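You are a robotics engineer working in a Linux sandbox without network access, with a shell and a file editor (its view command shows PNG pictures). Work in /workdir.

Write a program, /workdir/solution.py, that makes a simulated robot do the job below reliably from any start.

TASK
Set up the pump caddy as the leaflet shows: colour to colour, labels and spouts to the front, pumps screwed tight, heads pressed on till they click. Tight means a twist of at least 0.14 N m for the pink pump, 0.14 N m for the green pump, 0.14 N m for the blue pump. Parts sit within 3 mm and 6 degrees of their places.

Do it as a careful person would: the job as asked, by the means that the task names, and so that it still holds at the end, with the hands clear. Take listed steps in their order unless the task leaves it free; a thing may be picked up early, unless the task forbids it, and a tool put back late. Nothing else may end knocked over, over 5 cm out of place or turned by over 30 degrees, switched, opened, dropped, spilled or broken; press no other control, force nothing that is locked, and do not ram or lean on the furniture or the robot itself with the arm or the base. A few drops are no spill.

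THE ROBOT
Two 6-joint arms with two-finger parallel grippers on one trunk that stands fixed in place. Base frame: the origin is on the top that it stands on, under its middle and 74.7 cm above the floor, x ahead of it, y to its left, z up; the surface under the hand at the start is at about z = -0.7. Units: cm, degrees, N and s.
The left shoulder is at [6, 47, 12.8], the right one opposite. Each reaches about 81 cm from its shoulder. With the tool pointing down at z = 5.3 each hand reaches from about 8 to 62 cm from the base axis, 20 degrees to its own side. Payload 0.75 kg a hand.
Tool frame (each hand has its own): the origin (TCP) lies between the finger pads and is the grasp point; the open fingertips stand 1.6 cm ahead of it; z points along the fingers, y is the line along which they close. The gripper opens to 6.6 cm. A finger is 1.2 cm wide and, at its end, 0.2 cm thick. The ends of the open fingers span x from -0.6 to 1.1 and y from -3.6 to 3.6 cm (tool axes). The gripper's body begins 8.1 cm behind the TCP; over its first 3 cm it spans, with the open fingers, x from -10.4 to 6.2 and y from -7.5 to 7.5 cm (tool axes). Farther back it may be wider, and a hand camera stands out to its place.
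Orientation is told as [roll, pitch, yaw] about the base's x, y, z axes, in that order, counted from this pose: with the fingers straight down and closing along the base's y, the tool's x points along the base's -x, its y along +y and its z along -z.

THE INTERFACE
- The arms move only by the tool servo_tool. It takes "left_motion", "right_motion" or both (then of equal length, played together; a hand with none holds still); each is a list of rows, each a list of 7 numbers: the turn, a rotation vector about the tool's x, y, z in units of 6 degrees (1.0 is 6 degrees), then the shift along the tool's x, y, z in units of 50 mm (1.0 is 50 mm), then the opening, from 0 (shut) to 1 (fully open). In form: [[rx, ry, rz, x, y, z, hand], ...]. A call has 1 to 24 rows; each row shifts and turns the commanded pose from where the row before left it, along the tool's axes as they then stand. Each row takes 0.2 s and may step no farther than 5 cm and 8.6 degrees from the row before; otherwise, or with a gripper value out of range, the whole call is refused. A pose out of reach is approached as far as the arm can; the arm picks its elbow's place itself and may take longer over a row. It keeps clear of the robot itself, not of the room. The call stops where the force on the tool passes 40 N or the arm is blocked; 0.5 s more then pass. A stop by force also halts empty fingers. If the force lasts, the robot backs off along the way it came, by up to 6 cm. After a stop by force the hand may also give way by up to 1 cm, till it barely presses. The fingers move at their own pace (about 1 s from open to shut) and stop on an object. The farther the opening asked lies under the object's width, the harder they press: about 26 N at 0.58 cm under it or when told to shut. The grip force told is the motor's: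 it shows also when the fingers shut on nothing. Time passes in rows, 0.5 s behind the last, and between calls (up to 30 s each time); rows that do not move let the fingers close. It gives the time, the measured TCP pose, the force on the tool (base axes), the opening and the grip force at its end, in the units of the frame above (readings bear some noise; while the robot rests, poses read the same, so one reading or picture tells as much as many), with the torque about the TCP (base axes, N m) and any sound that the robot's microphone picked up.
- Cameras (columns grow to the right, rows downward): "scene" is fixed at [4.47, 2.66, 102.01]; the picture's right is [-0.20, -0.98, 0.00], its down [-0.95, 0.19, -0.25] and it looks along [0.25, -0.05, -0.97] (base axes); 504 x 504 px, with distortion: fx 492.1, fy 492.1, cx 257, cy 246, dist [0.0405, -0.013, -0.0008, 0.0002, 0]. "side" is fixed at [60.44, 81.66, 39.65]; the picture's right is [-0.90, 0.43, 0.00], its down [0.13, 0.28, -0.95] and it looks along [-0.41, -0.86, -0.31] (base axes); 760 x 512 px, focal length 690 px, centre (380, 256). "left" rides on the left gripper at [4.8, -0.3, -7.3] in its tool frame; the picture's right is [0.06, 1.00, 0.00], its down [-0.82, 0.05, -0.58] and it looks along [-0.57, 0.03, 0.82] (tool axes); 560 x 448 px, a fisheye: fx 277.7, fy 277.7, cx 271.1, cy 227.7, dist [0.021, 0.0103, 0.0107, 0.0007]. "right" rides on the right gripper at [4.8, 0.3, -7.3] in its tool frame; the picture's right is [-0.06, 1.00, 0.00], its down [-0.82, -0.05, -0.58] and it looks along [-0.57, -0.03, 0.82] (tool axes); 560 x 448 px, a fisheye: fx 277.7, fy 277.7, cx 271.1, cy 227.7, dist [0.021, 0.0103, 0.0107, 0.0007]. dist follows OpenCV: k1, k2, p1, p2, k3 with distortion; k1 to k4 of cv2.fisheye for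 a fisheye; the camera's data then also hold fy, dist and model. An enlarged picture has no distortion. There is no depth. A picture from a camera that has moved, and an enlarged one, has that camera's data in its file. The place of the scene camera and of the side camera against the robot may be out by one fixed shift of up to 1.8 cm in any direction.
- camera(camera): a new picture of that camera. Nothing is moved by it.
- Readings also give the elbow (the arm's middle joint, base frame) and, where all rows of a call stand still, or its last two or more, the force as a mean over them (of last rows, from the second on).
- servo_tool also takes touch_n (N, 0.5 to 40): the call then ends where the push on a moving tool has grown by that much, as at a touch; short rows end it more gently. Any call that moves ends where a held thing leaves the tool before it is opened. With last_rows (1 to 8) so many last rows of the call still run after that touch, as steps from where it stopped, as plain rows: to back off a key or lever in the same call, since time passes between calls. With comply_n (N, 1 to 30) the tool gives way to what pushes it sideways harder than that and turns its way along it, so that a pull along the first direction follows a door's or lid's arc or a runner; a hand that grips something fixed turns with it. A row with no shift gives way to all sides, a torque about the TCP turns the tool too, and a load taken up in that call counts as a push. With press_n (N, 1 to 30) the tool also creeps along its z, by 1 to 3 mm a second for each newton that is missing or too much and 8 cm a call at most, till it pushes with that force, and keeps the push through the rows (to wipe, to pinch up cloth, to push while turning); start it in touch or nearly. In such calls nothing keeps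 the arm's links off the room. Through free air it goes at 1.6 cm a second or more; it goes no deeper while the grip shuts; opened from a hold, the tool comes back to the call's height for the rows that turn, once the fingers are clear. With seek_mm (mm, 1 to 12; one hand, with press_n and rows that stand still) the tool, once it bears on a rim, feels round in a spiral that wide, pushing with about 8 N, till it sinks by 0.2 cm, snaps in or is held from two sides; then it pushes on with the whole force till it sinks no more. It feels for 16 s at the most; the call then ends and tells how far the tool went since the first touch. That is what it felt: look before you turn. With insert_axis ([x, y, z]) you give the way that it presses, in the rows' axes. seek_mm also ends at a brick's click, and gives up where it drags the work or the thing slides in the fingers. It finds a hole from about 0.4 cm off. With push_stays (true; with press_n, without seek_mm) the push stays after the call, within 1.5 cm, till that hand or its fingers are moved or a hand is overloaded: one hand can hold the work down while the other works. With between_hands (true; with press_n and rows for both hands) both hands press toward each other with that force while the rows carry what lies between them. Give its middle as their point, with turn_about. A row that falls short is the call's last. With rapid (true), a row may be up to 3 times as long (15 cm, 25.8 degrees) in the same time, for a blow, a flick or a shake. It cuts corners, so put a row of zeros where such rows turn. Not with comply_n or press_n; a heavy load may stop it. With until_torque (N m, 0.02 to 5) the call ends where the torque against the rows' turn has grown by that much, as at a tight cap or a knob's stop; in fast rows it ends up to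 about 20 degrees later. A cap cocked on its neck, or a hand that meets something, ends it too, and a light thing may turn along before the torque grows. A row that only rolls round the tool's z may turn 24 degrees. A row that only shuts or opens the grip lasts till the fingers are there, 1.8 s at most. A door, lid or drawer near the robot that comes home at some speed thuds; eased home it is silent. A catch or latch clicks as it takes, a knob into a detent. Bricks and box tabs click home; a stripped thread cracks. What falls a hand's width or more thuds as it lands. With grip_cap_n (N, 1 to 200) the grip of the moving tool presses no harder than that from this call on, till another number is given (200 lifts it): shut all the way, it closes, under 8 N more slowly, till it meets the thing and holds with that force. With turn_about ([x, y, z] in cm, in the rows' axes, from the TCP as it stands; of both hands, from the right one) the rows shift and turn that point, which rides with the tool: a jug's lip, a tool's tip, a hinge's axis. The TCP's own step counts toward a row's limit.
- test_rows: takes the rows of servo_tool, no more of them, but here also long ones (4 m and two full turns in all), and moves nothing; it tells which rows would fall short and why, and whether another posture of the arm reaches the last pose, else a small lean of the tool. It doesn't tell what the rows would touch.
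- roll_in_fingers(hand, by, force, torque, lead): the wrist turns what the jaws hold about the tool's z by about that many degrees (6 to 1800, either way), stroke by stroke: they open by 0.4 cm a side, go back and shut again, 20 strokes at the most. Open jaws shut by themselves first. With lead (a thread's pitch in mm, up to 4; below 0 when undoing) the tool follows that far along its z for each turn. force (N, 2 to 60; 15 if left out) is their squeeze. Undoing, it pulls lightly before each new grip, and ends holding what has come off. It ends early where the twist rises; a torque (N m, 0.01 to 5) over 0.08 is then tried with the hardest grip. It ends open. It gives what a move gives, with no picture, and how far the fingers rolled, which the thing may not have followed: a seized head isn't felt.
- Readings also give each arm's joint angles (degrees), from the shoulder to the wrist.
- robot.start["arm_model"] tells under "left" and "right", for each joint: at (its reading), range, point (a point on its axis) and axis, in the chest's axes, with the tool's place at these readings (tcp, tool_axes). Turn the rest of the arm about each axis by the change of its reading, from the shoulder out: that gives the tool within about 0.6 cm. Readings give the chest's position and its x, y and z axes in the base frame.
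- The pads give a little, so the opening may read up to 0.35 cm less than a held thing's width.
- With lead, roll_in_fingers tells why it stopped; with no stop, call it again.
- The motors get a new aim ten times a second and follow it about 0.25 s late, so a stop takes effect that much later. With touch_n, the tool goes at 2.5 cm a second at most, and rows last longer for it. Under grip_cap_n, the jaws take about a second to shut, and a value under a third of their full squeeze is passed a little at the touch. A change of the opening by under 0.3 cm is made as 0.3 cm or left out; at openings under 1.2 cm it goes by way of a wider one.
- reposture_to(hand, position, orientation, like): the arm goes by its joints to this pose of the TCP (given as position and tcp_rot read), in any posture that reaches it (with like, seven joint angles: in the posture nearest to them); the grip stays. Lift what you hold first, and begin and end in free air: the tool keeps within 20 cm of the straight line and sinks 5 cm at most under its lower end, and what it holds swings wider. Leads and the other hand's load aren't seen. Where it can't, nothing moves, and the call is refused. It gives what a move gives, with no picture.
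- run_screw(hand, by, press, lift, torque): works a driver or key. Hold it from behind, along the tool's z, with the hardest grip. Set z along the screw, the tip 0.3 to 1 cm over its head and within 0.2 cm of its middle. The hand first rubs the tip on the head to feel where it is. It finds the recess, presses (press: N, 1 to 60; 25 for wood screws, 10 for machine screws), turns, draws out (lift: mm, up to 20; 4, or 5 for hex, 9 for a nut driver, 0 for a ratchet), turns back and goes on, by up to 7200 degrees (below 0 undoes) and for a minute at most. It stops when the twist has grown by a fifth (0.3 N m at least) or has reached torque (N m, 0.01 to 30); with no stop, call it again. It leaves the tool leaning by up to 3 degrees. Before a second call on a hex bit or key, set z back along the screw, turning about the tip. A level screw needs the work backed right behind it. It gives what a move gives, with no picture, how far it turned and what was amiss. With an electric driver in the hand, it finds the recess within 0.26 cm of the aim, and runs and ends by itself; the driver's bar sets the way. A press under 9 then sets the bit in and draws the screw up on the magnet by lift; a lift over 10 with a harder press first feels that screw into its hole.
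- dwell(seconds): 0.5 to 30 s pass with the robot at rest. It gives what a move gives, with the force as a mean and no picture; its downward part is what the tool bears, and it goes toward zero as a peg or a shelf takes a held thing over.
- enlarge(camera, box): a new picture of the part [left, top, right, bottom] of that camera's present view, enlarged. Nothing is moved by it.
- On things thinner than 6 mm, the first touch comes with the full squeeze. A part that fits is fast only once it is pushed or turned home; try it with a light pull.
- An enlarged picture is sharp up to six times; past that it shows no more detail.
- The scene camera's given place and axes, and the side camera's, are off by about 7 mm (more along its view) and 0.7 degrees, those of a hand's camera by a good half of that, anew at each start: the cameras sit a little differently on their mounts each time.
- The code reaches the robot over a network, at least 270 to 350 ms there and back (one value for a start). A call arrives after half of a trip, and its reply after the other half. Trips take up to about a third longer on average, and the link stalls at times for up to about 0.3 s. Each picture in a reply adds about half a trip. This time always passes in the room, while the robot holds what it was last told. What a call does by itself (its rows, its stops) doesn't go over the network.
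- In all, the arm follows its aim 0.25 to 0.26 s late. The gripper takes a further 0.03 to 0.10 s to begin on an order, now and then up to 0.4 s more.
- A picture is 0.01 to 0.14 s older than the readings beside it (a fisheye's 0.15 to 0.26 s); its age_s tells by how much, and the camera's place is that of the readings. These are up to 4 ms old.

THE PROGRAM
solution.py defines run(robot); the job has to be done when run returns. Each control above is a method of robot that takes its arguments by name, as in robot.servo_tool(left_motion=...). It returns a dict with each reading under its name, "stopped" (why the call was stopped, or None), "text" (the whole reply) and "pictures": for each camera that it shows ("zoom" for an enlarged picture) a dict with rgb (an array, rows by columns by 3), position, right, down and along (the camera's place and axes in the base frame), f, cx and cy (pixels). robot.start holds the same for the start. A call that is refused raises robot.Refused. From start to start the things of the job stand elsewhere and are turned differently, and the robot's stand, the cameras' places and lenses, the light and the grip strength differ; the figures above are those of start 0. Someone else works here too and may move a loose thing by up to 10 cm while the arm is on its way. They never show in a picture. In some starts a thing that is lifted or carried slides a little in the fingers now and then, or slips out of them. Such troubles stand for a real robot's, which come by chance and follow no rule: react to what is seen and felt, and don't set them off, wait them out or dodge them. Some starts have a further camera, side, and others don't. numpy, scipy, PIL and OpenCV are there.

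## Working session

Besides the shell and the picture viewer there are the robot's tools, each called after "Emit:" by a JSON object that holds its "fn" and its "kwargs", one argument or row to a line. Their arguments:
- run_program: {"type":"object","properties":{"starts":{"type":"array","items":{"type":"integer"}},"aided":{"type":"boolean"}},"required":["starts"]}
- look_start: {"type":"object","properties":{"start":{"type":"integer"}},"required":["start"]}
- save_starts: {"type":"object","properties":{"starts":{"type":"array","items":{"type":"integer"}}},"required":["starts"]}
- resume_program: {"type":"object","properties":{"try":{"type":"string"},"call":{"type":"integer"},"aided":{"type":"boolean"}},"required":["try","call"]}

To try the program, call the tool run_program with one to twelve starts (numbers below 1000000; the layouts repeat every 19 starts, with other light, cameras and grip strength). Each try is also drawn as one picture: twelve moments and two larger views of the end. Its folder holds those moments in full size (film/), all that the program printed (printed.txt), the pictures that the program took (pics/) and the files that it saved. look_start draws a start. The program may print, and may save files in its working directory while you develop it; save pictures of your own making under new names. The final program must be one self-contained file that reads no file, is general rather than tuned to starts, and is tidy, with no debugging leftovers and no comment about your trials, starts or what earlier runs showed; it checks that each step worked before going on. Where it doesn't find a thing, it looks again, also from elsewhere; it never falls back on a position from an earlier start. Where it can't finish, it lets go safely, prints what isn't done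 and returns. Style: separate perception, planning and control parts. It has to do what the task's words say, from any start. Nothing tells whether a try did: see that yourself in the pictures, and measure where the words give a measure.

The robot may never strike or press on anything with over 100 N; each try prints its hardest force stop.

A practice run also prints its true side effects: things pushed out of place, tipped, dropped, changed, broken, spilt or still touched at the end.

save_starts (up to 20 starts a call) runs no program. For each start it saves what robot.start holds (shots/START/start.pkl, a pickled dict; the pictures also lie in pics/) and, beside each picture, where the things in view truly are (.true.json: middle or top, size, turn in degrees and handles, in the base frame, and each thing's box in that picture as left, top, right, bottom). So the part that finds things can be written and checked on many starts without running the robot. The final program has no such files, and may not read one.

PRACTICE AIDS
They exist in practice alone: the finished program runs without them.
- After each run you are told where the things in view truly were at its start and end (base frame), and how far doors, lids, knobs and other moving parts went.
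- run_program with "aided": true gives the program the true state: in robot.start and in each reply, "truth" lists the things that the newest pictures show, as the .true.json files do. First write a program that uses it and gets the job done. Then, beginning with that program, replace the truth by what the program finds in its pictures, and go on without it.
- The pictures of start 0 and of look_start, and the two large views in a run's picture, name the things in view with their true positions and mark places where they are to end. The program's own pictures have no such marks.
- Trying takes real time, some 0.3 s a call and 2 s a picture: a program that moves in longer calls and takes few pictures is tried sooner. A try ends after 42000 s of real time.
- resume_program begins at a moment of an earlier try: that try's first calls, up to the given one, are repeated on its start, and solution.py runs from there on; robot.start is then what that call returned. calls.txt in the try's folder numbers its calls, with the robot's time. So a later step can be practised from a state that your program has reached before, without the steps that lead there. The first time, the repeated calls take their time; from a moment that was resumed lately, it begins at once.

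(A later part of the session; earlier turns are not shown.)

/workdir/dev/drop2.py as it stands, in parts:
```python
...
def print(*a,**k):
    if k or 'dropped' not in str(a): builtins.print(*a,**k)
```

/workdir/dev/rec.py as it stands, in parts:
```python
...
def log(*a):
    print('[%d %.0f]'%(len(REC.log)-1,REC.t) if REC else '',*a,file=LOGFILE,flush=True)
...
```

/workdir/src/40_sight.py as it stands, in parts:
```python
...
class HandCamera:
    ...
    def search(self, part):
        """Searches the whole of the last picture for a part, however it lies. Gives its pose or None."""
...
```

Emit:
{"fn": "run_program", "kwargs": {
  "starts": [451,452,458,459,460,461,462,463,464,465,466,467],
  "aided": false
}}

```text
start 451: the program ran to its end; ended at 1177 s after 653 calls; force stops 0; side effects: none; picture: runs/038_start451/film.png
truly, at the start (base frame, cm): pink shampoo bottle middle [12.9, 17.7, 1.5], turned 133.0 degrees; green conditioner bottle middle [36.3, 27.4, 5.2], turned -176.0 degrees; blue body wash bottle middle [45.5, 28.4, 5.2], turned -60.0 degrees; drip trough middle [47.5, -7.9, 0.9], turned -90.0 degrees; pink pump middle [24.3, -25.8, 6.1], turned -93.0 degrees; pink pump head middle [30.2, -18.1, 1.1], turned -93.0 degrees; green pump middle [38.3, -26.4, 6.1], turned -93.0 degrees; green pump head middle [21.3, -19.0, 1.1], turned -55.0 degrees; blue pump middle [31.3, -26.1, 6.1], turned -93.0 degrees; blue pump head middle [37.2, -18.4, 1.1], turned -93.0 degrees; pump caddy middle [28.4, -0.5, 1.7], turned -93.0 degrees; caddy work board middle [44.4, -1.2, 3.7], turned -93.0 degrees; caddy leaflet middle [61.5, 4.1, 13.2], turned -93.0 degrees; orange coupling middle [32.2, 41.2, 0.7], turned -101.0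 degrees; blue pyjama shorts middle [29.4, -61.5, 2.3], its own corners (two of the hem, then the upper outer ends) [[28.2, -66.2, -0.9], [40.0, -66.1, -0.9], [41.9, -55.3, -0.5], [27.1, -52.1, -0.7]], the middle of its top edge [37.2, -59.7, -0.8], 19% lying open; green coupling middle [22.8, 41.6, 0.7], turned -101.0 degrees
truly, at the end (base frame, cm): pink shampoo bottle middle [31.3, 6.6, 6.0], turned -94.0 degrees; green conditioner bottle middle [31.0, -0.6, 6.0], turned -94.0 degrees; blue body wash bottle middle [30.7, -7.8, 6.0], turned -94.0 degrees; drip trough middle [25.0, -0.4, 3.5], turned -93.0 degrees; pink pump middle [31.3, 6.6, 7.8], turned -60.0 degrees; pink pump head middle [29.9, 6.6, 13.5], turned -92.0 degrees; green pump middle [31.0, -0.6, 7.8], turned -53.0 degrees; green pump head middle [29.5, -0.6, 13.4], turned -92.0 degrees; blue pump middle [30.7, -7.8, 7.8], turned -48.0 degrees; blue pump head middle [29.3, -7.7, 13.4], turned -92.0 degrees; blue pyjama shorts middle [29.4, -61.5, 2.3], its own corners (two of the hem, then the upper outer ends) [[28.2, -66.2, -0.9], [40.0, -66.1, -0.9], [41.9, -55.3, -0.5], [27.1, -52.1, -0.7]], the middle of its top edge [37.2, -59.7, -0.8], 19% lying open; blue coupling middle [27.8, 47.4, 0.7], turned -101.0 degrees; pink coupling middle [37.2, 46.9, 0.7], turned -101.0 degrees; green coupling middle [22.8, 41.6, 0.7], turned -101.0 degrees; orange coupling middle [32.2, 41.2, 0.7], turned -101.0 degrees; inlet block middle [48.9, 44.2, 3.8], turned -93.0 degrees
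The pump caddy is set up. Twist read on the pumps: pink 0.29, green 0.29, blue 0.28 N m.

start 452: the program ran to its end; ended at 1047 s after 561 calls; force stops 1, the hardest at 40 N; side effects: none; picture: runs/038_start452/film.png
truly, at the start (base frame, cm): pink shampoo bottle middle [42.6, 5.3, 5.7], turned 132.0 degrees; green conditioner bottle middle [40.9, 17.7, 5.7], turned 51.0 degrees; blue body wash bottle middle [20.9, 19.4, 5.7], turned -69.0 degrees; drip trough middle [39.6, -21.3, 1.5], turned -110.0 degrees; pink pump middle [16.0, -33.1, 6.7], turned -99.0 degrees; pink pump head middle [22.7, -26.1, 1.6], turned -99.0 degrees; green pump middle [29.8, -35.3, 6.7], turned -99.0 degrees; green pump head middle [15.8, -25.0, 1.6], turned -99.0 degrees; blue pump middle [22.9, -34.2, 6.7], turned -99.0 degrees; blue pump head middle [29.6, -27.2, 1.6], turned -99.0 degrees; dosing pump middle [50.7, 55.5, 5.9], turned -99.0 degrees; pink coupling middle [37.1, 37.7, 1.3], turned -107.0 degrees; inlet block middle [48.4, 33.6, 4.4], turned -99.0 degrees; blue coupling middle [27.8, 39.2, 1.3], turned -107.0 degrees; orange coupling middle [31.5, 32.5, 1.3], turned -107.0 degrees; doser work board middle [49.7, 57.2, 2.5], turned -99.0 degrees
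truly, at the end (base frame, cm): pink shampoo bottle middle [26.7, -1.7, 6.5], turned -101.0 degrees; green conditioner bottle middle [25.5, -8.7, 6.5], turned -99.0 degrees; blue body wash bottle middle [24.4, -15.9, 6.5], turned -100.0 degrees; drip trough middle [19.5, -7.8, 4.1], turned -99.0 degrees; pink pump middle [26.7, -1.7, 8.3], turned -58.0 degrees; pink pump head middle [25.3, -1.5, 14.0], turned -99.0 degrees; green pump middle [25.5, -8.7, 8.3], turned -39.0 degrees; green pump head middle [24.1, -8.5, 14.0], turned -99.0 degrees; blue pump middle [24.4, -15.9, 8.3], turned -59.0 degrees; blue pump head middle [22.9, -15.7, 14.0], turned -99.0 degrees; blue pyjama shorts middle [17.1, -69.1, 2.9], its own corners (two of the hem, then the upper outer ends) [[15.3, -73.7, -0.3], [27.0, -75.0, -0.3], [30.1, -64.4, 0.0], [15.8, -59.5, -0.1]], the middle of its top edge [25.0, -68.2, -0.3], 19% lying open; blue coupling middle [27.8, 39.2, 1.3], turned -107.0 degrees; dosing pump middle [50.7, 55.5, 5.9], turned -99.0 degrees; pink coupling middle [37.1, 37.7, 1.3], turned -107.0 degrees; green coupling middle [22.2, 34.0, 1.3], turned -107.0 degrees; orange coupling middle [31.5, 32.5, 1.3], turned -107.0 degrees
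The pump caddy is set up. Twist read on the pumps: pink 0.31, green 0.26, blue 0.30 N m.

start 458: the program ran to its end; ended at 1138 s after 636 calls; force stops 0; side effects: none; picture: runs/038_start458/film.png
truly, at the start (base frame, cm): pink shampoo bottle middle [49.3, 18.7, 6.0], turned 6.0 degrees; green conditioner bottle middle [20.2, 16.7, 6.0], turned 150.0 degrees; blue body wash bottle middle [41.4, 16.7, 6.0], turned 76.0 degrees; drip trough middle [42.8, -6.3, 1.7], turned -94.0 degrees; pink pump middle [23.5, -30.4, 6.9], turned -94.0 degrees; pink pump head middle [29.6, -22.9, 1.9], turned -94.0 degrees; green pump middle [37.5, -31.5, 6.9], turned -94.0 degrees; green pump head middle [22.6, -22.4, 1.9], turned -94.0 degrees; blue pump middle [30.5, -31.0, 6.9], turned -94.0 degrees; blue pump head middle [38.1, -21.4, 1.9], turned 134.0 degrees; pump caddy middle [28.4, -5.2, 2.5], turned -94.0 degrees; caddy work board middle [44.3, -6.4, 4.5], turned -94.0 degrees; caddy leaflet middle [61.6, -1.7, 14.0], turned -94.0 degrees; blue pyjama shorts middle [27.6, -66.3, 3.1], its own corners (two of the hem, then the upper outer ends) [[26.2, -70.9, -0.1], [38.0, -71.2, 0.0], [40.2, -60.5, 0.3], [25.5, -56.8, 0.1]], the middle of its top edge [35.4, -64.7, 0.0], 19% lying open; orange coupling middle [33.4, 36.2, 1.5], turned -102.0 degrees; green coupling middle [24.0, 36.9, 1.5], turned -102.0 degrees
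truly, at the end (base frame, cm): pink shampoo bottle middle [31.5, 1.8, 6.8], turned -94.0 degrees; green conditioner bottle middle [31.0, -5.4, 6.8], turned -97.0 degrees; blue body wash bottle middle [30.5, -12.6, 6.8], turned -96.0 degrees; drip trough middle [25.0, -4.9, 4.3], turned -94.0 degrees; pink pump middle [31.5, 1.8, 8.6], turned -83.0 degrees; pink pump head middle [30.0, 1.9, 14.3], turned -94.0 degrees; green pump middle [31.0, -5.4, 8.6], turned -60.0 degrees; green pump head middle [29.5, -5.3, 14.3], turned -95.0 degrees; blue pump middle [30.5, -12.6, 8.6], turned -57.0 degrees; blue pump head middle [29.0, -12.5, 14.3], turned -94.0 degrees; blue pyjama shorts middle [27.6, -66.3, 3.1], its own corners (two of the hem, then the upper outer ends) [[26.2, -70.9, -0.1], [38.0, -71.2, 0.0], [40.2, -60.5, 0.3], [25.5, -56.8, 0.1]], the middle of its top edge [35.4, -64.7, 0.0], 19% lying open; blue coupling middle [29.2, 42.6, 1.5], turned -102.0 degrees; pink coupling middle [38.5, 41.9, 1.5], turned -102.0 degrees; green coupling middle [24.0, 36.9, 1.5], turned -102.0 degrees; dosing pump middle [50.6, 60.8, 6.2], turned -94.0 degrees; orange coupling middle [33.4, 36.2, 1.5], turned -102.0 degrees
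Setback: the green bottle does not sit right.
The pump caddy is set up. Twist read on the pumps: pink 0.31, green 0.29, blue 0.29 N m.

start 459: the program ran to its end; ended at 1165 s after 647 calls; force stops 0; side effects: none; picture: runs/038_start459/film.png
truly, at the start (base frame, cm): pink shampoo bottle middle [13.3, 18.5, 4.9], turned 164.0 degrees; green conditioner bottle middle [43.5, -5.1, 5.8], turned 44.0 degrees; blue body wash bottle middle [44.0, 27.1, 5.8], turned -84.0 degrees; drip trough middle [42.9, 12.1, 1.6], turned 89.0 degrees; pink pump middle [24.8, -27.8, 6.8], turned -91.0 degrees; pink pump head middle [29.7, -18.1, 1.7], turned 156.0 degrees; green pump middle [38.8, -27.9, 6.8], turned -91.0 degrees; green pump head middle [23.4, -19.8, 1.7], turned -91.0 degrees; blue pump middle [31.8, -27.8, 6.8], turned -91.0 degrees; blue pump head middle [37.4, -19.9, 1.7], turned -91.0 degrees; pump caddy middle [28.1, -2.3, 2.4], turned -91.0 degrees; caddy work board middle [44.1, -2.5, 4.3], turned -91.0 degrees; caddy leaflet middle [61.0, 3.4, 13.8], turned -91.0 degrees; orange coupling middle [30.4, 39.4, 1.4], turned -99.0 degrees; green coupling middle [21.0, 39.5, 1.4], turned -99.0 degrees; inlet block middle [47.0, 43.0, 4.5], turned -91.0 degrees
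truly, at the end (base frame, cm): pink shampoo bottle middle [30.7, 4.9, 6.6], turned -92.0 degrees; green conditioner bottle middle [30.7, -2.4, 6.6], turned -92.0 degrees; blue body wash bottle middle [30.6, -9.5, 6.6], turned -92.0 degrees; drip trough middle [24.7, -2.3, 4.2], turned 90.0 degrees; pink pump middle [30.7, 4.9, 8.4], turned -63.0 degrees; pink pump head middle [29.2, 4.9, 14.1], turned -91.0 degrees; green pump middle [30.7, -2.4, 8.4], turned -70.0 degrees; green pump head middle [29.3, -2.4, 14.1], turned -89.0 degrees; blue pump middle [30.6, -9.5, 8.4], turned -64.0 degrees; blue pump head middle [29.1, -9.5, 14.1], turned -91.0 degrees; blue pyjama shorts middle [31.2, -63.2, 3.0], its own corners (two of the hem, then the upper outer ends) [[30.1, -68.0, -0.2], [42.0, -67.5, -0.2], [43.4, -56.7, 0.1], [28.5, -53.9, 0.0]], the middle of its top edge [38.9, -61.2, -0.2], 19% lying open; blue coupling middle [25.7, 45.5, 1.4], turned -99.0 degrees; pink coupling middle [35.1, 45.4, 1.4], turned -99.0 degrees; dosing pump middle [45.9, 65.0, 6.0], turned -91.0 degrees; green coupling middle [21.0, 39.5, 1.4], turned -99.0 degrees; orange coupling middle [30.4, 39.4, 1.4], turned -99.0 degrees
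The pump caddy is set up. Twist read on the pumps: pink 0.28, green 0.29, blue 0.27 N m.

start 460: the program ran to its end; ended at 1211 s after 652 calls; force stops 0; side effects: none; picture: runs/038_start460/film.png
truly, at the start (base frame, cm): pink shampoo bottle middle [44.0, 30.8, 6.0], turned -133.0 degrees; green conditioner bottle middle [23.8, 29.1, 6.0], turned -144.0 degrees; blue body wash bottle middle [41.2, 16.8, 6.0], turned 163.0 degrees; drip trough middle [45.6, -3.9, 1.8], turned 132.0 degrees; pink pump middle [29.4, -25.3, 7.0], turned -87.0 degrees; pink pump head middle [34.2, -18.8, 1.9], turned 12.0 degrees; green pump middle [43.4, -24.5, 7.0], turned -87.0 degrees; green pump head middle [27.5, -17.4, 1.9], turned -87.0 degrees; blue pump middle [36.4, -24.9, 7.0], turned -87.0 degrees; blue pump head middle [41.5, -16.6, 1.9], turned -87.0 degrees; pump caddy middle [31.1, 0.3, 2.6], turned -87.0 degrees; caddy work board middle [47.0, 1.2, 4.5], turned -87.0 degrees; caddy leaflet middle [63.6, 8.1, 14.0], turned -87.0 degrees; orange coupling middle [30.7, 42.1, 1.6], turned -95.0 degrees; green coupling middle [21.3, 41.6, 1.6], turned -95.0 degrees; inlet block middle [47.0, 46.8, 4.7], turned -87.0 degrees
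truly, at the end (base frame, cm): pink shampoo bottle middle [33.2, 7.6, 6.8], turned -88.0 degrees; green conditioner bottle middle [33.7, 0.5, 6.8], turned -87.0 degrees; blue body wash bottle middle [34.0, -6.8, 6.8], turned -88.0 degrees; drip trough middle [27.7, 0.1, 4.4], turned 93.0 degrees; pink pump middle [33.2, 7.6, 8.6], turned -38.0 degrees; pink pump head middle [31.8, 7.5, 14.3], turned -87.0 degrees; green pump middle [33.7, 0.5, 8.6], turned -53.0 degrees; green pump head middle [32.2, 0.5, 14.4], turned -87.0 degrees; blue pump middle [34.0, -6.8, 8.6], turned -33.0 degrees; blue pump head middle [32.5, -6.9, 14.3], turned -87.0 degrees; blue coupling middle [25.7, 47.9, 1.6], turned -95.0 degrees; blue pyjama shorts middle [38.0, -60.3, 3.2], its own corners (two of the hem, then the upper outer ends) [[37.2, -65.1, 0.0], [49.0, -63.9, 0.0], [49.8, -52.9, 0.3], [34.7, -51.2, 0.2]], the middle of its top edge [45.5, -57.7, 0.0], 19% lying open; pink coupling middle [35.1, 48.4, 1.6], turned -95.0 degrees; orange coupling middle [30.7, 42.1, 1.6], turned -95.0 degrees; green coupling middle [21.3, 41.6, 1.6], turned -95.0 degrees; dosing pump middle [44.6, 68.7, 6.2], turned -87.0 degrees
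The pump caddy is set up. Twist read on the pumps: pink 0.27, green 0.30, blue 0.27 N m.

start 461: the program ran to its end; ended at 1256 s after 673 calls; force stops 0; side effects: none; picture: runs/038_start461/film.png
truly, at the start (base frame, cm): pink shampoo bottle middle [43.4, 32.4, 6.0], turned -6.0 degrees; green conditioner bottle middle [29.3, 25.2, 6.0], turned 42.0 degrees; blue body wash bottle middle [26.8, 41.7, 3.2], turned -75.0 degrees; drip trough middle [41.4, 4.4, 1.7], turned 94.0 degrees; pink pump middle [27.9, -21.8, 6.9], turned -89.0 degrees; pink pump head middle [33.2, -13.7, 1.9], turned -89.0 degrees; green pump middle [41.9, -21.5, 6.9], turned -89.0 degrees; green pump head middle [26.3, -13.8, 1.9], turned -89.0 degrees; blue pump middle [34.9, -21.6, 6.9], turned -89.0 degrees; blue pump head middle [40.2, -13.5, 1.9], turned -89.0 degrees; pump caddy middle [30.3, 3.8, 2.5], turned -89.0 degrees; caddy work board middle [46.3, 4.1, 4.5], turned -89.0 degrees; caddy leaflet middle [63.0, 10.5, 14.0], turned -89.0 degrees; orange coupling middle [31.2, 45.5, 1.5], turned -97.0 degrees; green coupling middle [21.0, 45.3, 1.5], turned -111.0 degrees; inlet block middle [47.7, 49.7, 4.6], turned -89.0 degrees
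truly, at the end (base frame, cm): pink shampoo bottle middle [32.8, 11.0, 6.8], turned -90.0 degrees; green conditioner bottle middle [32.9, 3.8, 6.8], turned -89.0 degrees; blue body wash bottle middle [33.1, -3.3, 6.8], turned -89.0 degrees; drip trough middle [26.8, 3.6, 4.3], turned 91.0 degrees; pink pump middle [32.8, 11.0, 8.6], turned -145.0 degrees; pink pump head middle [31.3, 11.0, 14.3], turned -88.0 degrees; green pump middle [32.9, 3.8, 8.6], turned -91.0 degrees; green pump head middle [31.4, 3.7, 14.3], turned -89.0 degrees; blue pump middle [33.1, -3.3, 8.6], turned -74.0 degrees; blue pump head middle [31.6, -3.4, 14.2], turned -89.0 degrees; blue coupling middle [26.4, 51.4, 1.5], turned -97.0 degrees; blue pyjama shorts middle [35.5, -57.0, 3.1], its own corners (two of the hem, then the upper outer ends) [[34.5, -61.8, -0.1], [46.3, -61.0, -0.1], [47.5, -50.0, 0.3], [32.5, -47.8, 0.1]], the middle of its top edge [43.1, -54.7, 0.0], 19% lying open; pink coupling middle [35.8, 51.7, 1.5], turned -97.0 degrees; green coupling middle [21.0, 45.3, 1.5], turned -111.0 degrees; orange coupling middle [31.2, 45.5, 1.5], turned -97.0 degrees; inlet block middle [47.7, 49.7, 4.6], turned -89.0 degrees
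The pump caddy is set up. Twist read on the pumps: pink 0.26, green 0.25, blue 0.28 N m.

start 462: the program ran to its end; ended at 1237 s after 662 calls; force stops 0; side effects: none; picture: runs/038_start462/film.png
truly, at the start (base frame, cm): pink shampoo bottle middle [49.3, 28.0, 5.5], turned 33.0 degrees; green conditioner bottle middle [7.8, 28.2, 4.6], turned 69.0 degrees; blue body wash bottle middle [35.3, 33.9, 5.5], turned 109.0 degrees; drip trough middle [46.3, 12.1, 1.2], turned 125.0 degrees; pink pump middle [26.7, -17.5, 6.4], turned -92.0 degrees; pink pump head middle [32.6, -9.7, 1.4], turned -92.0 degrees; green pump middle [40.7, -18.0, 6.4], turned -92.0 degrees; green pump head middle [25.6, -9.4, 1.4], turned -92.0 degrees; blue pump middle [33.7, -17.8, 6.4], turned -92.0 degrees; blue pump head middle [39.6, -10.0, 1.4], turned -92.0 degrees; pump caddy middle [30.7, 7.9, 2.0], turned -92.0 degrees; caddy work board middle [46.7, 7.2, 4.0], turned -92.0 degrees; caddy leaflet middle [63.8, 12.5, 13.5], turned -92.0 degrees; orange coupling middle [34.3, 49.5, 1.0], turned -100.0 degrees; green coupling middle [24.9, 49.9, 1.0], turned -100.0 degrees; blue pyjama shorts middle [32.0, -53.1, 2.6], its own corners (two of the hem, then the upper outer ends) [[30.8, -57.8, -0.5], [42.6, -57.8, -0.5], [44.4, -46.9, -0.2], [29.6, -43.7, -0.4]], the middle of its top edge [39.7, -51.3, -0.5], 19% lying open
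truly, at the end (base frame, cm): pink shampoo bottle middle [33.6, 14.9, 6.3], turned -94.0 degrees; green conditioner bottle middle [33.4, 7.7, 6.3], turned -93.0 degrees; blue body wash bottle middle [33.0, 0.6, 6.3], turned -93.0 degrees; drip trough middle [27.3, 7.9, 3.8], turned 88.0 degrees; pink pump middle [33.6, 14.9, 8.1], turned 157.0 degrees; pink pump head middle [32.1, 15.0, 13.8], turned -92.0 degrees; green pump middle [33.4, 7.7, 8.1], turned -96.0 degrees; green pump head middle [31.9, 7.8, 13.8], turned -92.0 degrees; blue pump middle [33.0, 0.6, 8.1], turned -67.0 degrees; blue pump head middle [31.6, 0.7, 13.8], turned -92.0 degrees; blue pyjama shorts middle [32.0, -53.1, 2.6], its own corners (two of the hem, then the upper outer ends) [[30.8, -57.8, -0.5], [42.6, -57.8, -0.5], [44.4, -46.9, -0.2], [29.6, -43.7, -0.4]], the middle of its top edge [39.7, -51.3, -0.5], 19% lying open; blue coupling middle [29.9, 55.7, 1.0], turned -100.0 degrees; green coupling middle [24.9, 49.9, 1.0], turned -100.0 degrees; orange coupling middle [34.3, 49.5, 1.0], turned -100.0 degrees; pink coupling middle [39.3, 55.3, 1.0], turned -100.0 degrees; inlet block middle [51.0, 52.6, 4.1], turned -92.0 degrees
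Setback: the left arm was stopped on its way: stopped in row 5 (left hand): the held thing left the tool; the commanded pose is now the measured one.
The pump caddy is set up. Twist read on the pumps: pink 0.32, green 0.32, blue 0.26 N m.

start 463: the program ran to its end; ended at 1076 s after 587 calls; force stops 0; side effects: none; picture: runs/038_start463/film.png
truly, at the start (base frame, cm): pink shampoo bottle middle [45.6, 13.7, 6.1], turned 2.0 degrees; green conditioner bottle middle [22.2, 23.2, 6.1], turned -179.0 degrees; blue body wash bottle middle [38.5, 12.1, 6.1], turned 76.0 degrees; drip trough middle [41.5, -4.6, 1.9], turned -94.0 degrees; pink pump middle [22.2, -28.9, 7.1], turned -94.0 degrees; pink pump head middle [28.3, -21.3, 2.0], turned -94.0 degrees; green pump middle [36.2, -29.8, 7.1], turned -94.0 degrees; green pump head middle [21.3, -20.8, 2.0], turned -94.0 degrees; blue pump middle [29.2, -29.4, 7.1], turned -94.0 degrees; blue pump head middle [36.3, -20.3, 2.0], turned 117.0 degrees; pump caddy middle [27.0, -3.6, 2.7], turned -94.0 degrees; caddy work board middle [43.0, -4.8, 4.6], turned -94.0 degrees; caddy leaflet middle [60.2, 0.1, 14.1], turned -94.0 degrees; orange coupling middle [31.8, 37.9, 1.7], turned -102.0 degrees; green coupling middle [22.4, 38.5, 1.7], turned -102.0 degrees; inlet block middle [48.6, 40.5, 4.8], turned -94.0 degrees
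truly, at the end (base frame, cm): pink shampoo bottle middle [30.1, 3.3, 6.9], turned -95.0 degrees; green conditioner bottle middle [29.6, -3.8, 6.9], turned -95.0 degrees; blue body wash bottle middle [29.1, -11.0, 6.9], turned -96.0 degrees; drip trough middle [23.5, -3.5, 4.5], turned -94.0 degrees; pink pump middle [30.1, 3.3, 8.7], turned -60.0 degrees; pink pump head middle [28.6, 3.4, 14.4], turned -94.0 degrees; green pump middle [29.6, -3.8, 8.7], turned -108.0 degrees; green pump head middle [28.1, -3.7, 14.4], turned -94.0 degrees; blue pump middle [29.1, -11.0, 8.7], turned -74.0 degrees; blue pump head middle [27.6, -10.9, 14.4], turned -94.0 degrees; blue pyjama shorts middle [26.5, -64.7, 3.2], its own corners (two of the hem, then the upper outer ends) [[25.1, -69.3, 0.1], [36.9, -69.6, 0.1], [39.1, -58.8, 0.4], [24.3, -55.2, 0.3]], the middle of its top edge [34.3, -63.1, 0.1], 19% lying open; blue coupling middle [27.5, 44.2, 1.7], turned -102.0 degrees; pink coupling middle [36.9, 43.5, 1.7], turned -102.0 degrees; green coupling middle [22.4, 38.5, 1.7], turned -102.0 degrees; orange coupling middle [31.8, 37.9, 1.7], turned -102.0 degrees; doser work board middle [47.8, 64.1, 2.9], turned -94.0 degrees
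The pump caddy is set up. Twist read on the pumps: pink 0.27, green 0.26, blue 0.25 N m.

start 464: the program ran to its end; ended at 1072 s after 575 calls; force stops 0; side effects: none; picture: runs/038_start464/film.png
truly, at the start (base frame, cm): pink shampoo bottle middle [45.6, 17.5, 5.2], turned -110.0 degrees; green conditioner bottle middle [32.9, 9.5, 5.2], turned 138.0 degrees; blue body wash bottle middle [13.7, 23.3, 4.3], turned 43.0 degrees; drip trough middle [44.0, -5.9, 0.9], turned 77.0 degrees; pink pump middle [21.9, -32.5, 6.1], turned -94.0 degrees; pink pump head middle [28.0, -24.9, 1.1], turned -94.0 degrees; green pump middle [35.8, -33.6, 6.1], turned -94.0 degrees; green pump head middle [21.0, -24.4, 1.1], turned -94.0 degrees; blue pump middle [28.9, -33.0, 6.1], turned -94.0 degrees; blue pump head middle [35.0, -25.5, 1.1], turned -94.0 degrees; pink coupling middle [37.1, 39.8, 0.7], turned -103.0 degrees; inlet block middle [48.8, 36.6, 3.8], turned -94.0 degrees; dosing pump middle [49.2, 58.7, 5.4], turned -94.0 degrees; blue coupling middle [27.7, 40.5, 0.7], turned -103.0 degrees; orange coupling middle [32.0, 34.2, 0.7], turned -103.0 degrees; doser work board middle [48.1, 60.3, 2.0], turned -94.0 degrees
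truly, at the end (base frame, cm): pink shampoo bottle middle [30.1, -0.3, 6.0], turned -94.0 degrees; green conditioner bottle middle [29.4, -7.5, 6.0], turned -96.0 degrees; blue body wash bottle middle [28.8, -14.7, 6.0], turned -95.0 degrees; drip trough middle [23.4, -7.0, 3.5], turned 86.0 degrees; pink pump middle [30.1, -0.3, 7.8], turned -61.0 degrees; pink pump head middle [28.6, -0.1, 13.5], turned -95.0 degrees; green pump middle [29.4, -7.5, 7.8], turned -86.0 degrees; green pump head middle [28.0, -7.4, 13.5], turned -94.0 degrees; blue pump middle [28.8, -14.7, 7.8], turned -70.0 degrees; blue pump head middle [27.3, -14.5, 13.5], turned -96.0 degrees; blue pyjama shorts middle [25.8, -68.3, 2.3], its own corners (two of the hem, then the upper outer ends) [[24.4, -73.0, -0.9], [36.3, -73.3, -0.8], [38.5, -62.6, -0.5], [23.8, -58.8, -0.7]], the middle of its top edge [33.6, -66.8, -0.8], 19% lying open; blue coupling middle [27.7, 40.5, 0.7], turned -103.0 degrees; dosing pump middle [49.2, 58.7, 5.4], turned -94.0 degrees; pink coupling middle [37.1, 39.8, 0.7], turned -103.0 degrees; green coupling middle [22.6, 34.9, 0.7], turned -103.0 degrees; orange coupling middle [32.0, 34.2, 0.7], turned -103.0 degrees
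The pump caddy is set up. Twist read on the pumps: pink 0.26, green 0.27, blue 0.31 N m.

start 465: the program ran to its end; ended at 1211 s after 630 calls; force stops 0; side effects: none; picture: runs/038_start465/film.png
truly, at the start (base frame, cm): pink shampoo bottle middle [44.6, 11.6, 6.0], turned 172.0 degrees; green conditioner bottle middle [35.3, 23.0, 6.0], turned -108.0 degrees; blue body wash bottle middle [26.1, 32.4, 3.2], turned 165.0 degrees; drip trough middle [41.9, -0.9, 1.7], turned 101.0 degrees; pink pump middle [23.4, -30.8, 6.9], turned -94.0 degrees; pink pump head middle [29.5, -23.2, 1.9], turned -94.0 degrees; green pump middle [37.3, -31.8, 6.9], turned -94.0 degrees; green pump head middle [22.5, -22.7, 1.9], turned -94.0 degrees; blue pump middle [30.3, -31.3, 6.9], turned -94.0 degrees; blue pump head middle [36.5, -23.7, 1.9], turned -94.0 degrees; pump caddy middle [28.3, -5.5, 2.5], turned -94.0 degrees; caddy work board middle [44.2, -6.7, 4.5], turned -94.0 degrees; caddy leaflet middle [61.5, -2.0, 14.0], turned -94.0 degrees; orange coupling middle [33.3, 35.9, 1.5], turned -103.0 degrees; green coupling middle [23.7, 36.7, 1.5], turned -108.0 degrees
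truly, at the end (base frame, cm): pink shampoo bottle middle [31.4, 1.5, 6.8], turned -94.0 degrees; green conditioner bottle middle [30.8, -5.7, 6.8], turned -96.0 degrees; blue body wash bottle middle [30.3, -12.9, 6.8], turned -97.0 degrees; drip trough middle [24.9, -5.2, 4.3], turned 86.0 degrees; pink pump middle [31.4, 1.5, 8.6], turned -65.0 degrees; pink pump head middle [29.9, 1.6, 14.3], turned -94.0 degrees; green pump middle [30.8, -5.7, 8.6], turned -25.0 degrees; green pump head middle [29.3, -5.7, 14.2], turned -93.0 degrees; blue pump middle [30.3, -12.9, 8.6], turned -49.0 degrees; blue pump head middle [28.9, -12.8, 14.4], turned -94.0 degrees; blue pyjama shorts middle [27.4, -66.6, 3.1], its own corners (two of the hem, then the upper outer ends) [[26.0, -71.2, 0.0], [37.9, -71.6, 0.0], [40.0, -60.8, 0.3], [25.3, -57.1, 0.1]], the middle of its top edge [35.2, -65.0, 0.0], 19% lying open; blue coupling middle [29.0, 42.3, 1.5], turned -103.0 degrees; pink coupling middle [38.4, 41.6, 1.5], turned -103.0 degrees; green coupling middle [23.5, 36.7, 1.5], turned -123.0 degrees; dosing pump middle [50.5, 60.5, 6.2], turned -94.0 degrees; orange coupling middle [33.3, 35.9, 1.5], turned -103.0 degrees
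Setback: the pink head does not sit right.
The pump caddy is set up. Twist read on the pumps: pink 0.30, green 0.27, blue 0.29 N m.

start 466: the program ran to its end; ended at 1113 s after 582 calls; force stops 0; side effects: none; picture: runs/038_start466/film.png
truly, at the start (base frame, cm): pink shampoo bottle middle [42.7, 18.1, 6.0], turned -169.0 degrees; green conditioner bottle middle [32.1, 7.3, 6.0], turned -126.0 degrees; blue body wash bottle middle [22.6, 22.6, 6.0], turned 124.0 degrees; drip trough middle [41.6, -2.7, 1.8], turned -112.0 degrees; pink pump middle [17.4, -32.8, 7.0], turned -102.0 degrees; pink pump head middle [24.7, -25.3, 1.9], turned -24.0 degrees; green pump middle [31.1, -35.7, 7.0], turned -102.0 degrees; green pump head middle [17.6, -24.6, 1.9], turned -102.0 degrees; blue pump middle [24.2, -34.2, 7.0], turned -102.0 degrees; blue pump head middle [31.3, -27.6, 1.9], turned -102.0 degrees; blue coupling middle [33.1, 38.8, 1.6], turned -110.0 degrees; pink coupling middle [42.2, 36.8, 1.6], turned -110.0 degrees; dosing pump middle [56.8, 53.9, 6.2], turned -102.0 degrees; orange coupling middle [36.4, 31.9, 1.6], turned -110.0 degrees; inlet block middle [53.3, 32.1, 4.7], turned -102.0 degrees; green coupling middle [27.2, 33.9, 1.6], turned -110.0 degrees
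truly, at the end (base frame, cm): pink shampoo bottle middle [29.8, -2.0, 6.8], turned -104.0 degrees; green conditioner bottle middle [28.3, -9.1, 6.8], turned -104.0 degrees; blue body wash bottle middle [26.7, -16.1, 6.8], turned -104.0 degrees; drip trough middle [22.4, -7.7, 4.4], turned -102.0 degrees; pink pump middle [29.8, -2.0, 8.6], turned -60.0 degrees; pink pump head middle [28.3, -1.7, 14.3], turned -102.0 degrees; green pump middle [28.3, -9.1, 8.6], turned -47.0 degrees; green pump head middle [26.8, -8.8, 14.3], turned -101.0 degrees; blue pump middle [26.7, -16.1, 8.6], turned -73.0 degrees; blue pump head middle [25.3, -15.8, 14.3], turned -102.0 degrees; blue pyjama shorts middle [16.5, -68.8, 3.1], its own corners (two of the hem, then the upper outer ends) [[14.5, -73.2, 0.0], [26.1, -75.2, 0.0], [29.8, -64.8, 0.3], [15.7, -59.1, 0.2]], the middle of its top edge [24.4, -68.3, 0.0], 19% lying open; blue coupling middle [33.1, 38.8, 1.6], turned -110.0 degrees; green coupling middle [27.2, 33.9, 1.6], turned -110.0 degrees; pink coupling middle [42.2, 36.8, 1.6], turned -110.0 degrees; orange coupling middle [36.4, 31.9, 1.6], turned -110.0 degrees; dosing pump middle [56.8, 53.9, 6.2], turned -102.0 degrees
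The pump caddy is set up. Twist read on the pumps: pink 0.26, green 0.28, blue 0.31 N m.

start 467: the program ran to its end; ended at 1125 s after 602 calls; force stops 1, the hardest at 40 N; side effects: none; picture: runs/038_start467/film.png
truly, at the start (base frame, cm): pink shampoo bottle middle [36.6, 21.2, 6.1], turned 107.0 degrees; green conditioner bottle middle [46.9, 13.6, 6.1], turned -100.0 degrees; blue body wash bottle middle [26.4, 24.1, 6.1], turned 152.0 degrees; drip trough middle [45.9, -14.3, 1.9], turned 77.0 degrees; pink pump middle [25.2, -29.8, 7.1], turned -91.0 degrees; pink pump head middle [31.0, -21.5, 2.0], turned 177.0 degrees; green pump middle [39.2, -30.0, 7.1], turned -91.0 degrees; green pump head middle [23.5, -23.0, 2.0], turned 38.0 degrees; blue pump middle [32.2, -29.9, 7.1], turned -91.0 degrees; blue pump head middle [37.8, -22.0, 2.0], turned -91.0 degrees; pump caddy middle [28.4, -4.4, 2.7], turned -91.0 degrees; caddy work board middle [44.4, -4.5, 4.6], turned -91.0 degrees; caddy leaflet middle [61.4, 1.3, 14.1], turned -91.0 degrees; orange coupling middle [30.7, 37.4, 1.7], turned -99.0 degrees; green coupling middle [21.3, 37.4, 1.7], turned -99.0 degrees; inlet block middle [47.3, 40.9, 4.8], turned -91.0 degrees
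truly, at the end (base frame, cm): pink shampoo bottle middle [31.1, 2.7, 6.9], turned -91.0 degrees; green conditioner bottle middle [31.0, -4.4, 6.9], turned -92.0 degrees; blue body wash bottle middle [30.9, -11.6, 6.9], turned -92.0 degrees; drip trough middle [25.0, -4.4, 4.5], turned 90.0 degrees; pink pump middle [31.1, 2.7, 8.7], turned -78.0 degrees; pink pump head middle [29.6, 2.8, 14.4], turned -90.0 degrees; green pump middle [31.0, -4.4, 8.7], turned -50.0 degrees; green pump head middle [29.5, -4.4, 14.4], turned -91.0 degrees; blue pump middle [30.9, -11.6, 8.7], turned -28.0 degrees; blue pump head middle [29.5, -11.6, 14.4], turned -91.0 degrees; blue pyjama shorts middle [31.6, -65.3, 3.3], its own corners (two of the hem, then the upper outer ends) [[30.5, -70.1, 0.1], [42.3, -69.6, 0.1], [43.8, -58.7, 0.4], [28.9, -56.0, 0.3]], the middle of its top edge [39.2, -63.2, 0.1], 19% lying open; blue coupling middle [26.1, 43.4, 1.7], turned -99.0 degrees; pink coupling middle [35.5, 43.3, 1.7], turned -99.0 degrees; dosing pump middle [46.3, 63.0, 6.3], turned -91.0 degrees; orange coupling middle [30.7, 37.4, 1.7], turned -99.0 degrees; green coupling middle [21.3, 37.4, 1.7], turned -99.0 degrees
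Setback: the trough is not where it was.
Setback: the right hand was stopped: stopped in row 4 (right hand): the held thing left the tool; the commanded pose is now the measured one.
The pump caddy is set up. Twist read on the pumps: pink 0.27, green 0.27, blue 0.30 N m.
```

```bash
cd /workdir && python3 dev/final.py >/dev/null; cmp solution.py bak/solution_037.py; for s in 452 467; do echo == $s; grep -n -B7 -A4 "passed its limit" runs/038_start$s/log.txt | cut -c1-210; done
```

```text
== 452
598-[520 982] settled 5 [-0.14  0.08  0.07  0.27  0.49  0.08]
599-[521 983] push left [ 0.12 -0.08 -0.17 -0.13 -0.41 -0.11] F [-1.0, -3.1, 6.3] w 2.33
600-[521 983] sunk to [-0.14  0.08  0.79] of 0.62
601-[522 985] press 14 left [-0.07 -0.04 -0.60  0.08  0.27 -0.09] F [2.0, 1.5, 16.0] give [-0.05  1.32  1.06  0.03  0.11 -0.00] 
602-[523 986] press 18 left [-0.07 -0.07 -0.30  0.06  0.13 -0.02] F [4.1, 4.9, 19.9] give [-0.06  1.69  1.36  0.04  0.15 -0.01] 
603-[524 988] HEARD snap
604-[524 988] press 22 left [-0.12 -0.07 -0.07  0.03  0.32  0.02] F [6.1, 9.6, 28.8] give [-0.08  2.07  1.66  0.05  0.18 -0.01] snap
605:[525 990] stopped stopped in row 4 (right hand): the force on the tool passed its limit at 40 N (the readings are from after the stop); the commanded pose is now the me
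606-[525 990] press 26 left [ 0.03 -0.04 -0.05 -0.02 -0.11 -0.01] F [-0.6, -0.9, 4.4] give [-0.09  2.44  1.96  0.06  0.21 -0.01] 
607-[529 994] fix right sup 0.75 n 132 [-0.01 -0.01 -0.00 -0.00 -0.05 -0.05]
608-[529 994] measure green head sup 0.00 n 10 [ 0.25 -0.01  0.02  0.00  0.02 -0.81] at [  0.11   2.55  14.86]
609-[529 994] measure green head sup 0.00 n 12 [ 0.46 -0.02  0.02  0.00 -0.00 -3.94] at [  0.32   2.54  14.86]
== 467
692-[587 1099] settled 3 [ 0.01 -0.04 -0.00  0.00  0.21  0.10]
693-[588 1101] push left [ 0.04 -0.04 -0.09 -0.15 -0.03 -0.13] F [4.7, 7.4, 8.8] w 2.34
694-[588 1101] sunk to [-0.04  0.05  0.71] of 0.62
695-[589 1102] press 14 left [-0.06  0.04 -0.49  0.61 -0.27  0.29] F [5.9, 7.4, 19.3] give [-0.07  1.33  1.08  1.06  0.21 -0.00] 
696-[590 1104] press 18 left [-0.07  0.05 -0.42  0.71 -0.30  0.52] F [5.1, 3.2, 19.9] give [-0.09  1.71  1.38  1.37  0.27 -0.00] 
697-[591 1106] HEARD snap
698-[591 1106] press 22 left [-0.13  0.14 -0.05  1.14  0.12  0.49] F [9.8, 10.3, 29.4] give [-0.10  2.10  1.69  1.67  0.33 -0.00] snap
699:[592 1107] stopped stopped in row 4 (right hand): the force on the tool passed its limit at 40 N (the readings are from after the stop); the commanded pose is now the me
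700-[592 1107] press 26 left [ 0.03  0.11 -0.01  1.06 -0.69  0.31] F [-0.7, -2.2, 0.2] give [-0.12  2.48  1.99  1.96  0.38 -0.00] 
701-[596 1112] fix right sup 0.84 n 99 [-0.01 -0.01  0.01 -0.03  0.01  0.04]
702-[596 1112] measure blue head sup 0.00 n 1 [-0.02 -0.07 -0.01  0.01 -0.00  0.05] at [  7.10   2.77  14.91]
703-[596 1112] measure blue head sup 0.27 n 16 [ 0.35 -1.65 -0.04  0.01  0.01 -5.74] at [  7.47   1.19  14.88]
```

```bash
cd /workdir && for s in 462 461; do echo == $s; awk '/LEG pink pump/{f=1} /LEG green pump/{f=0} f' runs/038_start$s/log.txt | grep -E "LEG|STROKE|stroke|slice|inserted|gripped" | cut -c1-150; done
```

```text
== 462
[213 415] LEG pink pump left lean -45 at [ 0.00  0.00  1.15] cost 2.14 True [-7.27  2.70 10.05]
[220 429] gripped pink pump 3.07 32.9
[246 472] inserted pink pump True False [-7.21  2.89 10.77]
[255 493] gripped pink pump 3.09 33.2
[257 502] stroke to 137 twist 0.03 [-7.22  2.66 12.55] [0.2, -0.8, 1.2] 3.09
[262 509] STROKE turned 284 tight False height 0.59 [-7.18  2.71 10.64] None
[263 511] gripped pink pump 3.06 32.9
[265 522] stroke to 137 twist 0.03 [-7.30  2.62 12.36] [0.8, -2.8, 0.4] 3.06
[270 529] STROKE turned 283 tight False height 0.40 [-7.23  2.63 10.45] None
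[271 531] gripped pink pump 3.09 32.8
[273 540] stroke to 137 twist 0.05 [-7.30  2.58 12.15] [-2.0, 0.2, 0.1] 3.09
[278 547] STROKE turned 283 tight False height 0.23 [-7.21  2.65 10.28] None
[281 552] gripped pink pump 3.06 33.5
[283 559] stroke to 70 twist -0.11 [-7.36  2.74 12.06] [-1.5, 2.5, 1.3] 3.06
[284 560]   slice 73 twist 0.15 [ 0.04 -0.03  0.01] [2.5, -1.5, 2.1] 3.06
[285 561]   slice 77 twist 0.25 [ 0.03 -0.02  0.00] [-0.1, -0.7, -0.6] 3.06
[290 568] STROKE turned 223 tight True height 0.11 [-7.10  2.72 10.16] None
[292 571] gripped pink pump 3.07 33.0
[293 572]   slice -143 twist 0.21 [ 0.05 -0.01  0.00] [2.5, -4.4, 0.8] 3.07
[294 573]   slice -139 twist 0.22 [ 0.11 -0.03  0.01] [1.1, -1.5, -0.2] 3.04
[295 574]   slice -135 twist 0.32 [ 0.10 -0.07  0.01] [-2.5, 2.1, -0.3] 3.06
[300 578] STROKE turned 10 tight True height 0.02 [-7.18  2.72 10.07] None
== 461
[202 395] LEG pink pump right lean -45 at [ 0.00  0.00  1.15] cost 2.10 True [-7.30  2.75 10.05]
[212 419] gripped pink pump 3.1 33.2
[241 463] inserted pink pump True False [-7.19  2.84 10.80]
[252 485] gripped pink pump 3.0 33.3
[255 496] stroke to 137 twist 0.03 [-7.27  2.56 12.30] [1.7, -2.0, 2.5] 3.0
[260 505] STROKE turned 290 tight False height 0.59 [-7.14  2.67 10.64] None
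[263 510] gripped pink pump 3.07 33.1
[266 519] stroke to 138 twist 0.05 [-7.33  2.64 12.32] [0.9, -1.7, 2.7] 3.07
[271 527] STROKE turned 291 tight False height 0.43 [-7.10  2.70 10.48] None
[276 535] gripped pink pump 3.07 33.2
[279 545] stroke to 137 twist 0.04 [-7.24  2.62 12.27] [-1.0, 2.4, 1.4] 3.07
[284 553] STROKE turned 291 tight False height 0.26 [-7.06  2.73 10.31] None
[287 558] gripped pink pump 3.07 32.8
[289 567] stroke to 39 twist -0.05 [-7.32  2.62 12.25] [2.0, -2.7, 1.0] 3.07
[290 568]   slice 41 twist 0.09 [ 0.00  0.00  0.00] [0.8, -1.1, 0.6] 3.07
[291 569]   slice 45 twist 0.26 [-0.00  0.02  0.00] [1.3, -1.6, -0.2] 3.07
[296 576] STROKE turned 199 tight True height 0.14 [-7.08  2.71 10.19] None
[301 584] gripped pink pump 3.1 32.9
[302 585]   slice -150 twist 0.26 [-0.01  0.01 -0.00] [1.9, -1.3, 5.3] 3.1
[307 590] STROKE turned 3 tight True height 0.06 [-7.13  2.69 10.11] None
```

```bash
cd /workdir && cat > dev/t61.py <<'EOF'
import re,glob,sys
rows=[]
for f in sorted(sum([glob.glob(f'runs/{r}_*/log.txt') for r in sys.argv[1:]],[])):
    seq=[]
    for l in list(open(f))+['[0 0] x']:
        m=re.search(r'press (\d+) left \[\s*(\S+)\s+(\S+)\s+(\S+).*?\] F \[(.*?)\].*\] ?(\w*)$',l)
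        if m: seq.append((int(m[1]),-float(m[4]),[float(x) for x in m[5].split(',')],m[6]))
        elif 'HEARD' in l or 'stopped' in l: pass
        else:
            k=[i for i,s in enumerate(seq) if s[3]=='snap']
            if k: rows.append((f[5:17],seq[k[0]:]))
            seq=[]
rows.sort(key=lambda r:r[1][0][1])
print(len(rows),'clicks;',sum(len(r[1])>1 for r in rows),'pressed on')
for n,s in rows:
    if len(s)>1: print(n,' | '.join('%d: %.2f Fz %.0f'%(a,b,F[2]) for a,b,F,_ in s))
EOF
python3 dev/t61.py 030 031 038
```

```text
69 clicks; 41 pressed on
031_start443 18: -0.32 Fz 20 | 22: -1.02 Fz 20
031_start443 18: -0.25 Fz 17 | 22: -1.03 Fz 20
031_start443 14: -0.17 Fz 13 | 18: -0.20 Fz 22
031_start440 18: -0.05 Fz 24 | 22: -0.24 Fz 28 | 26: -0.93 Fz 28
031_start440 18: -0.04 Fz 25 | 22: -0.05 Fz 30
031_start440 18: 0.00 Fz 15 | 22: -0.02 Fz 30
031_start438 18: 0.01 Fz 25 | 22: 0.02 Fz 28
031_start442 14: 0.03 Fz 15 | 18: -0.10 Fz 20 | 22: -0.11 Fz 31
031_start442 18: 0.03 Fz 14 | 22: -0.04 Fz 32
030_start217 18: 0.04 Fz 17 | 22: 0.00 Fz 31
031_start442 18: 0.04 Fz 19 | 22: 0.03 Fz 32
038_start451 18: 0.04 Fz 20 | 22: -0.16 Fz 29
030_start427 22: 0.05 Fz 26 | 26: -0.10 Fz 29
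038_start458 18: 0.05 Fz 17 | 22: -0.10 Fz 33
038_start458 18: 0.05 Fz 18 | 22: 0.05 Fz 31
038_start462 14: 0.05 Fz 11 | 18: -0.00 Fz 25
038_start467 22: 0.05 Fz 29 | 26: 0.01 Fz 0
038_start452 18: 0.06 Fz 20 | 22: 0.06 Fz 31
031_start438 18: 0.07 Fz 22 | 22: 0.01 Fz 29
031_start439 22: 0.07 Fz 20 | 26: -0.29 Fz 30
038_start452 22: 0.07 Fz 29 | 26: 0.05 Fz 4
030_start198 18: 0.08 Fz 20 | 22: 0.05 Fz 36 | 26: 0.06 Fz 35
031_start439 22: 0.08 Fz 26 | 26: -0.06 Fz 35
038_start458 18: 0.08 Fz 21 | 22: 0.02 Fz 33
038_start466 18: 0.08 Fz 18 | 22: -0.11 Fz 28
031_start439 18: 0.09 Fz 19 | 22: -0.56 Fz 23
038_start451 18: 0.09 Fz 23 | 22: -0.22 Fz 28
030_start198 18: 0.11 Fz 19 | 22: 0.08 Fz 33 | 26: 0.03 Fz 36
030_start217 14: 0.11 Fz 23 | 18: 0.10 Fz 30 | 22: 0.10 Fz 34 | 26: -0.09 Fz 26
038_start467 18: 0.11 Fz 20 | 22: -0.04 Fz 26
038_start463 18: 0.12 Fz 15 | 22: -0.02 Fz 30
038_start464 18: 0.12 Fz 21 | 22: 0.08 Fz 36
038_start461 14: 0.14 Fz 16 | 18: 0.01 Fz 28
031_start438 18: 0.15 Fz 18 | 22: 0.00 Fz 28 | 26: -0.00 Fz 30
038_start464 18: 0.16 Fz 20 | 22: -0.01 Fz 28
030_start198 18: 0.17 Fz 17 | 22: 0.00 Fz 29
030_start427 18: 0.19 Fz 18 | 22: 0.05 Fz 29 | 26: -0.10 Fz 34
030_start190 18: 0.21 Fz 24 | 22: 0.18 Fz 35 | 26: -0.79 Fz 21
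038_start461 14: 0.21 Fz 15 | 18: 0.02 Fz 22
038_start464 18: 0.23 Fz 16 | 22: 0.05 Fz 28 | 26: -0.05 Fz 28
038_start465 18: 0.27 Fz 26 | 22: 0.14 Fz 24 | 26: -0.28 Fz 25
```

```bash
cd /workdir && grep -n -B16 -A3 "TROUBLE" runs/038_start465/log.txt | cut -c1-190; echo ======; grep -n -B14 -A3 "TROUBLE" runs/038_start458/log.txt | cut -c1-190
```

```text
557-[505 979] push left [ 0.04 -0.02 -0.38 -0.10 -0.15 -0.13] F [7.0, 15.6, 5.0] w 2.34
558-[506 981] press 4 left [-0.05  0.12 -0.22  0.92  0.33 -0.00] F [-2.9, -10.9, 2.2] give [-0.01  0.47  0.31  0.95  0.06  0.01] 
559-[506 981] sunk to [ 0.06 -0.17  0.84] of 0.62
560-[507 983] push left [ 0.03 -0.04 -0.50  0.09 -0.23 -0.05] F [6.8, 14.6, 5.2] w 2.34
561-[508 984] press 4 left [ 0.02  0.03 -0.47  0.30 -0.23  0.05] F [1.5, -1.7, 6.2] give [-0.01  0.47  0.31  0.95  0.06  0.01] 
562-[509 986] press 10 left [ 0.02  0.24 -0.33  1.20 -0.08 -0.14] F [0.3, -6.5, 10.9] give [-0.03  1.18  0.77  2.37  0.15  0.02] 
563-[509 986] sunk to [-0.02 -0.29  0.63] of 0.30
564-[513 990] fix right sup 0.85 n 115 [-0.02  0.01  0.00  0.03  0.01 -0.03]
565-[513 990] measure pink head sup 0.00 n 12 [ 0.05 -0.09  0.04  0.02  0.01 -0.17] at [-7.26  1.80 15.16]
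566-[513 990] measure pink head sup 0.37 n 19 [ 0.10 -1.30 -0.05  0.00 -0.01 -1.54] at [-7.21  0.58 15.07]
567-[513 990] measure pink head sup 0.43 n 15 [ 0.06 -0.54 -0.92 -7.70  4.12 -1.34] at [-7.26  1.35 14.20]
568-[513 990] along? pink head None
569-[515 993] fix right sup 0.75 n 101 [-0.00  0.00 -0.00 -0.02 -0.02 -0.01]
570-[515 993] measure pink head sup 0.81 n 22 [-0.05  0.28 -0.04 -0.02 -0.02  0.06] at [-7.24  2.49 13.20]
571-[515 993] measure pink head sup 0.81 n 22 [-0.04  0.33 -0.09 -0.02 -0.02 -1.56] at [-7.23  2.54 13.15]
572-[515 993] inserted pink head False False [-7.24  2.49 13.20]
573:[515 993] TROUBLE pink head the pink head does not sit right
574-[523 1007] measure caddy sup 0.61 n 93 [-0.01 -0.02 -0.00 -0.00 -0.00  0.01] at [-0.01 -0.02 -0.00]
575-[523 1007] measure caddy sup 0.69 n 129 [-0.01  0.37 -0.00 -0.00 -0.00 -0.27] at [-0.01  0.37 -0.00]
576-[526 1015] fix right sup 0.87 n 141 [ 0.01  0.07 -0.01 -0.04  0.06  0.03]
======
219-[151 302] press 4 left [ 0.07 -0.03  0.03  0.09 -0.50  0.26] F [-2.5, 0.1, -0.8] give [-0.02  0.50  0.35 -0.92  0.28  0.00] 
220-[151 302] sunk to [-0.14  0.02  2.12] of 2.15
221-[152 304] push left [-0.13 -0.17 -0.68 -0.22  0.35  0.10] F [6.6, -8.6, 7.7] w 4.66
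222-[153 305] press 4 left [-0.16 -0.12 -0.66 -0.51  0.18 -0.05] F [2.0, -4.9, 9.4] give [-0.02  0.50  0.35 -0.91  0.28  0.00] 
223-[154 307] press 10 left [-0.03 -0.08 -0.65 -0.84 -0.42  0.12] F [-1.2, -5.1, 11.5] give [-0.04  1.26  0.86 -2.28  0.69  0.01] 
224-[154 307] sunk to [-0.04  0.21  0.55] of -0.10
225-[158 311] fix left sup 0.81 n 96 [ 0.02 -0.00  0.02  0.05 -0.02  0.00]
226-[158 311] measure green bottle sup 0.40 n 60 [ 0.57  0.04 -0.07  0.09 -0.01 -0.12] at [ 0.01  2.86  3.02]
227-[158 311] measure green bottle sup 0.45 n 77 [ 0.63  0.03  0.29 -0.05  0.12  0.44] at [ 0.07  2.85  3.38]
228-[158 311] measure green bottle sup 0.29 n 41 [ 0.74 -0.14 -0.94 -3.08 -0.59  0.31] at [ 0.18  2.68  2.15]
229-[158 311] along? green bottle None
230-[160 314] fix left sup 0.95 n 104 [ 0.00  0.00  0.02  0.01 -0.00 -0.06]
231-[160 314] measure green bottle sup 0.89 n 82 [-0.18  0.02 -0.36 -0.25 -0.13  0.33] at [-0.23  2.80  1.09]
232-[160 314] inserted green bottle False True [-0.23  2.80  1.09]
233:[160 314] TROUBLE green bottle the green bottle does not sit right
234-[167 326] measure caddy sup 0.93 n 327 [-0.01 -0.00  0.00  0.00  0.00 -0.02] at [-0.01 -0.00  0.00]
235-[168 326] measure green pump sup 0.00 n 9 [ 0.07  0.09  0.03 -0.10  0.14  0.27] at [ 30.10  14.01   1.60]
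236-[168 326] measure green pump sup 0.00 n 8 [ 0.09  0.13  0.01 -0.03  0.03  0.01] at [ 30.12  14.05   1.57]
```

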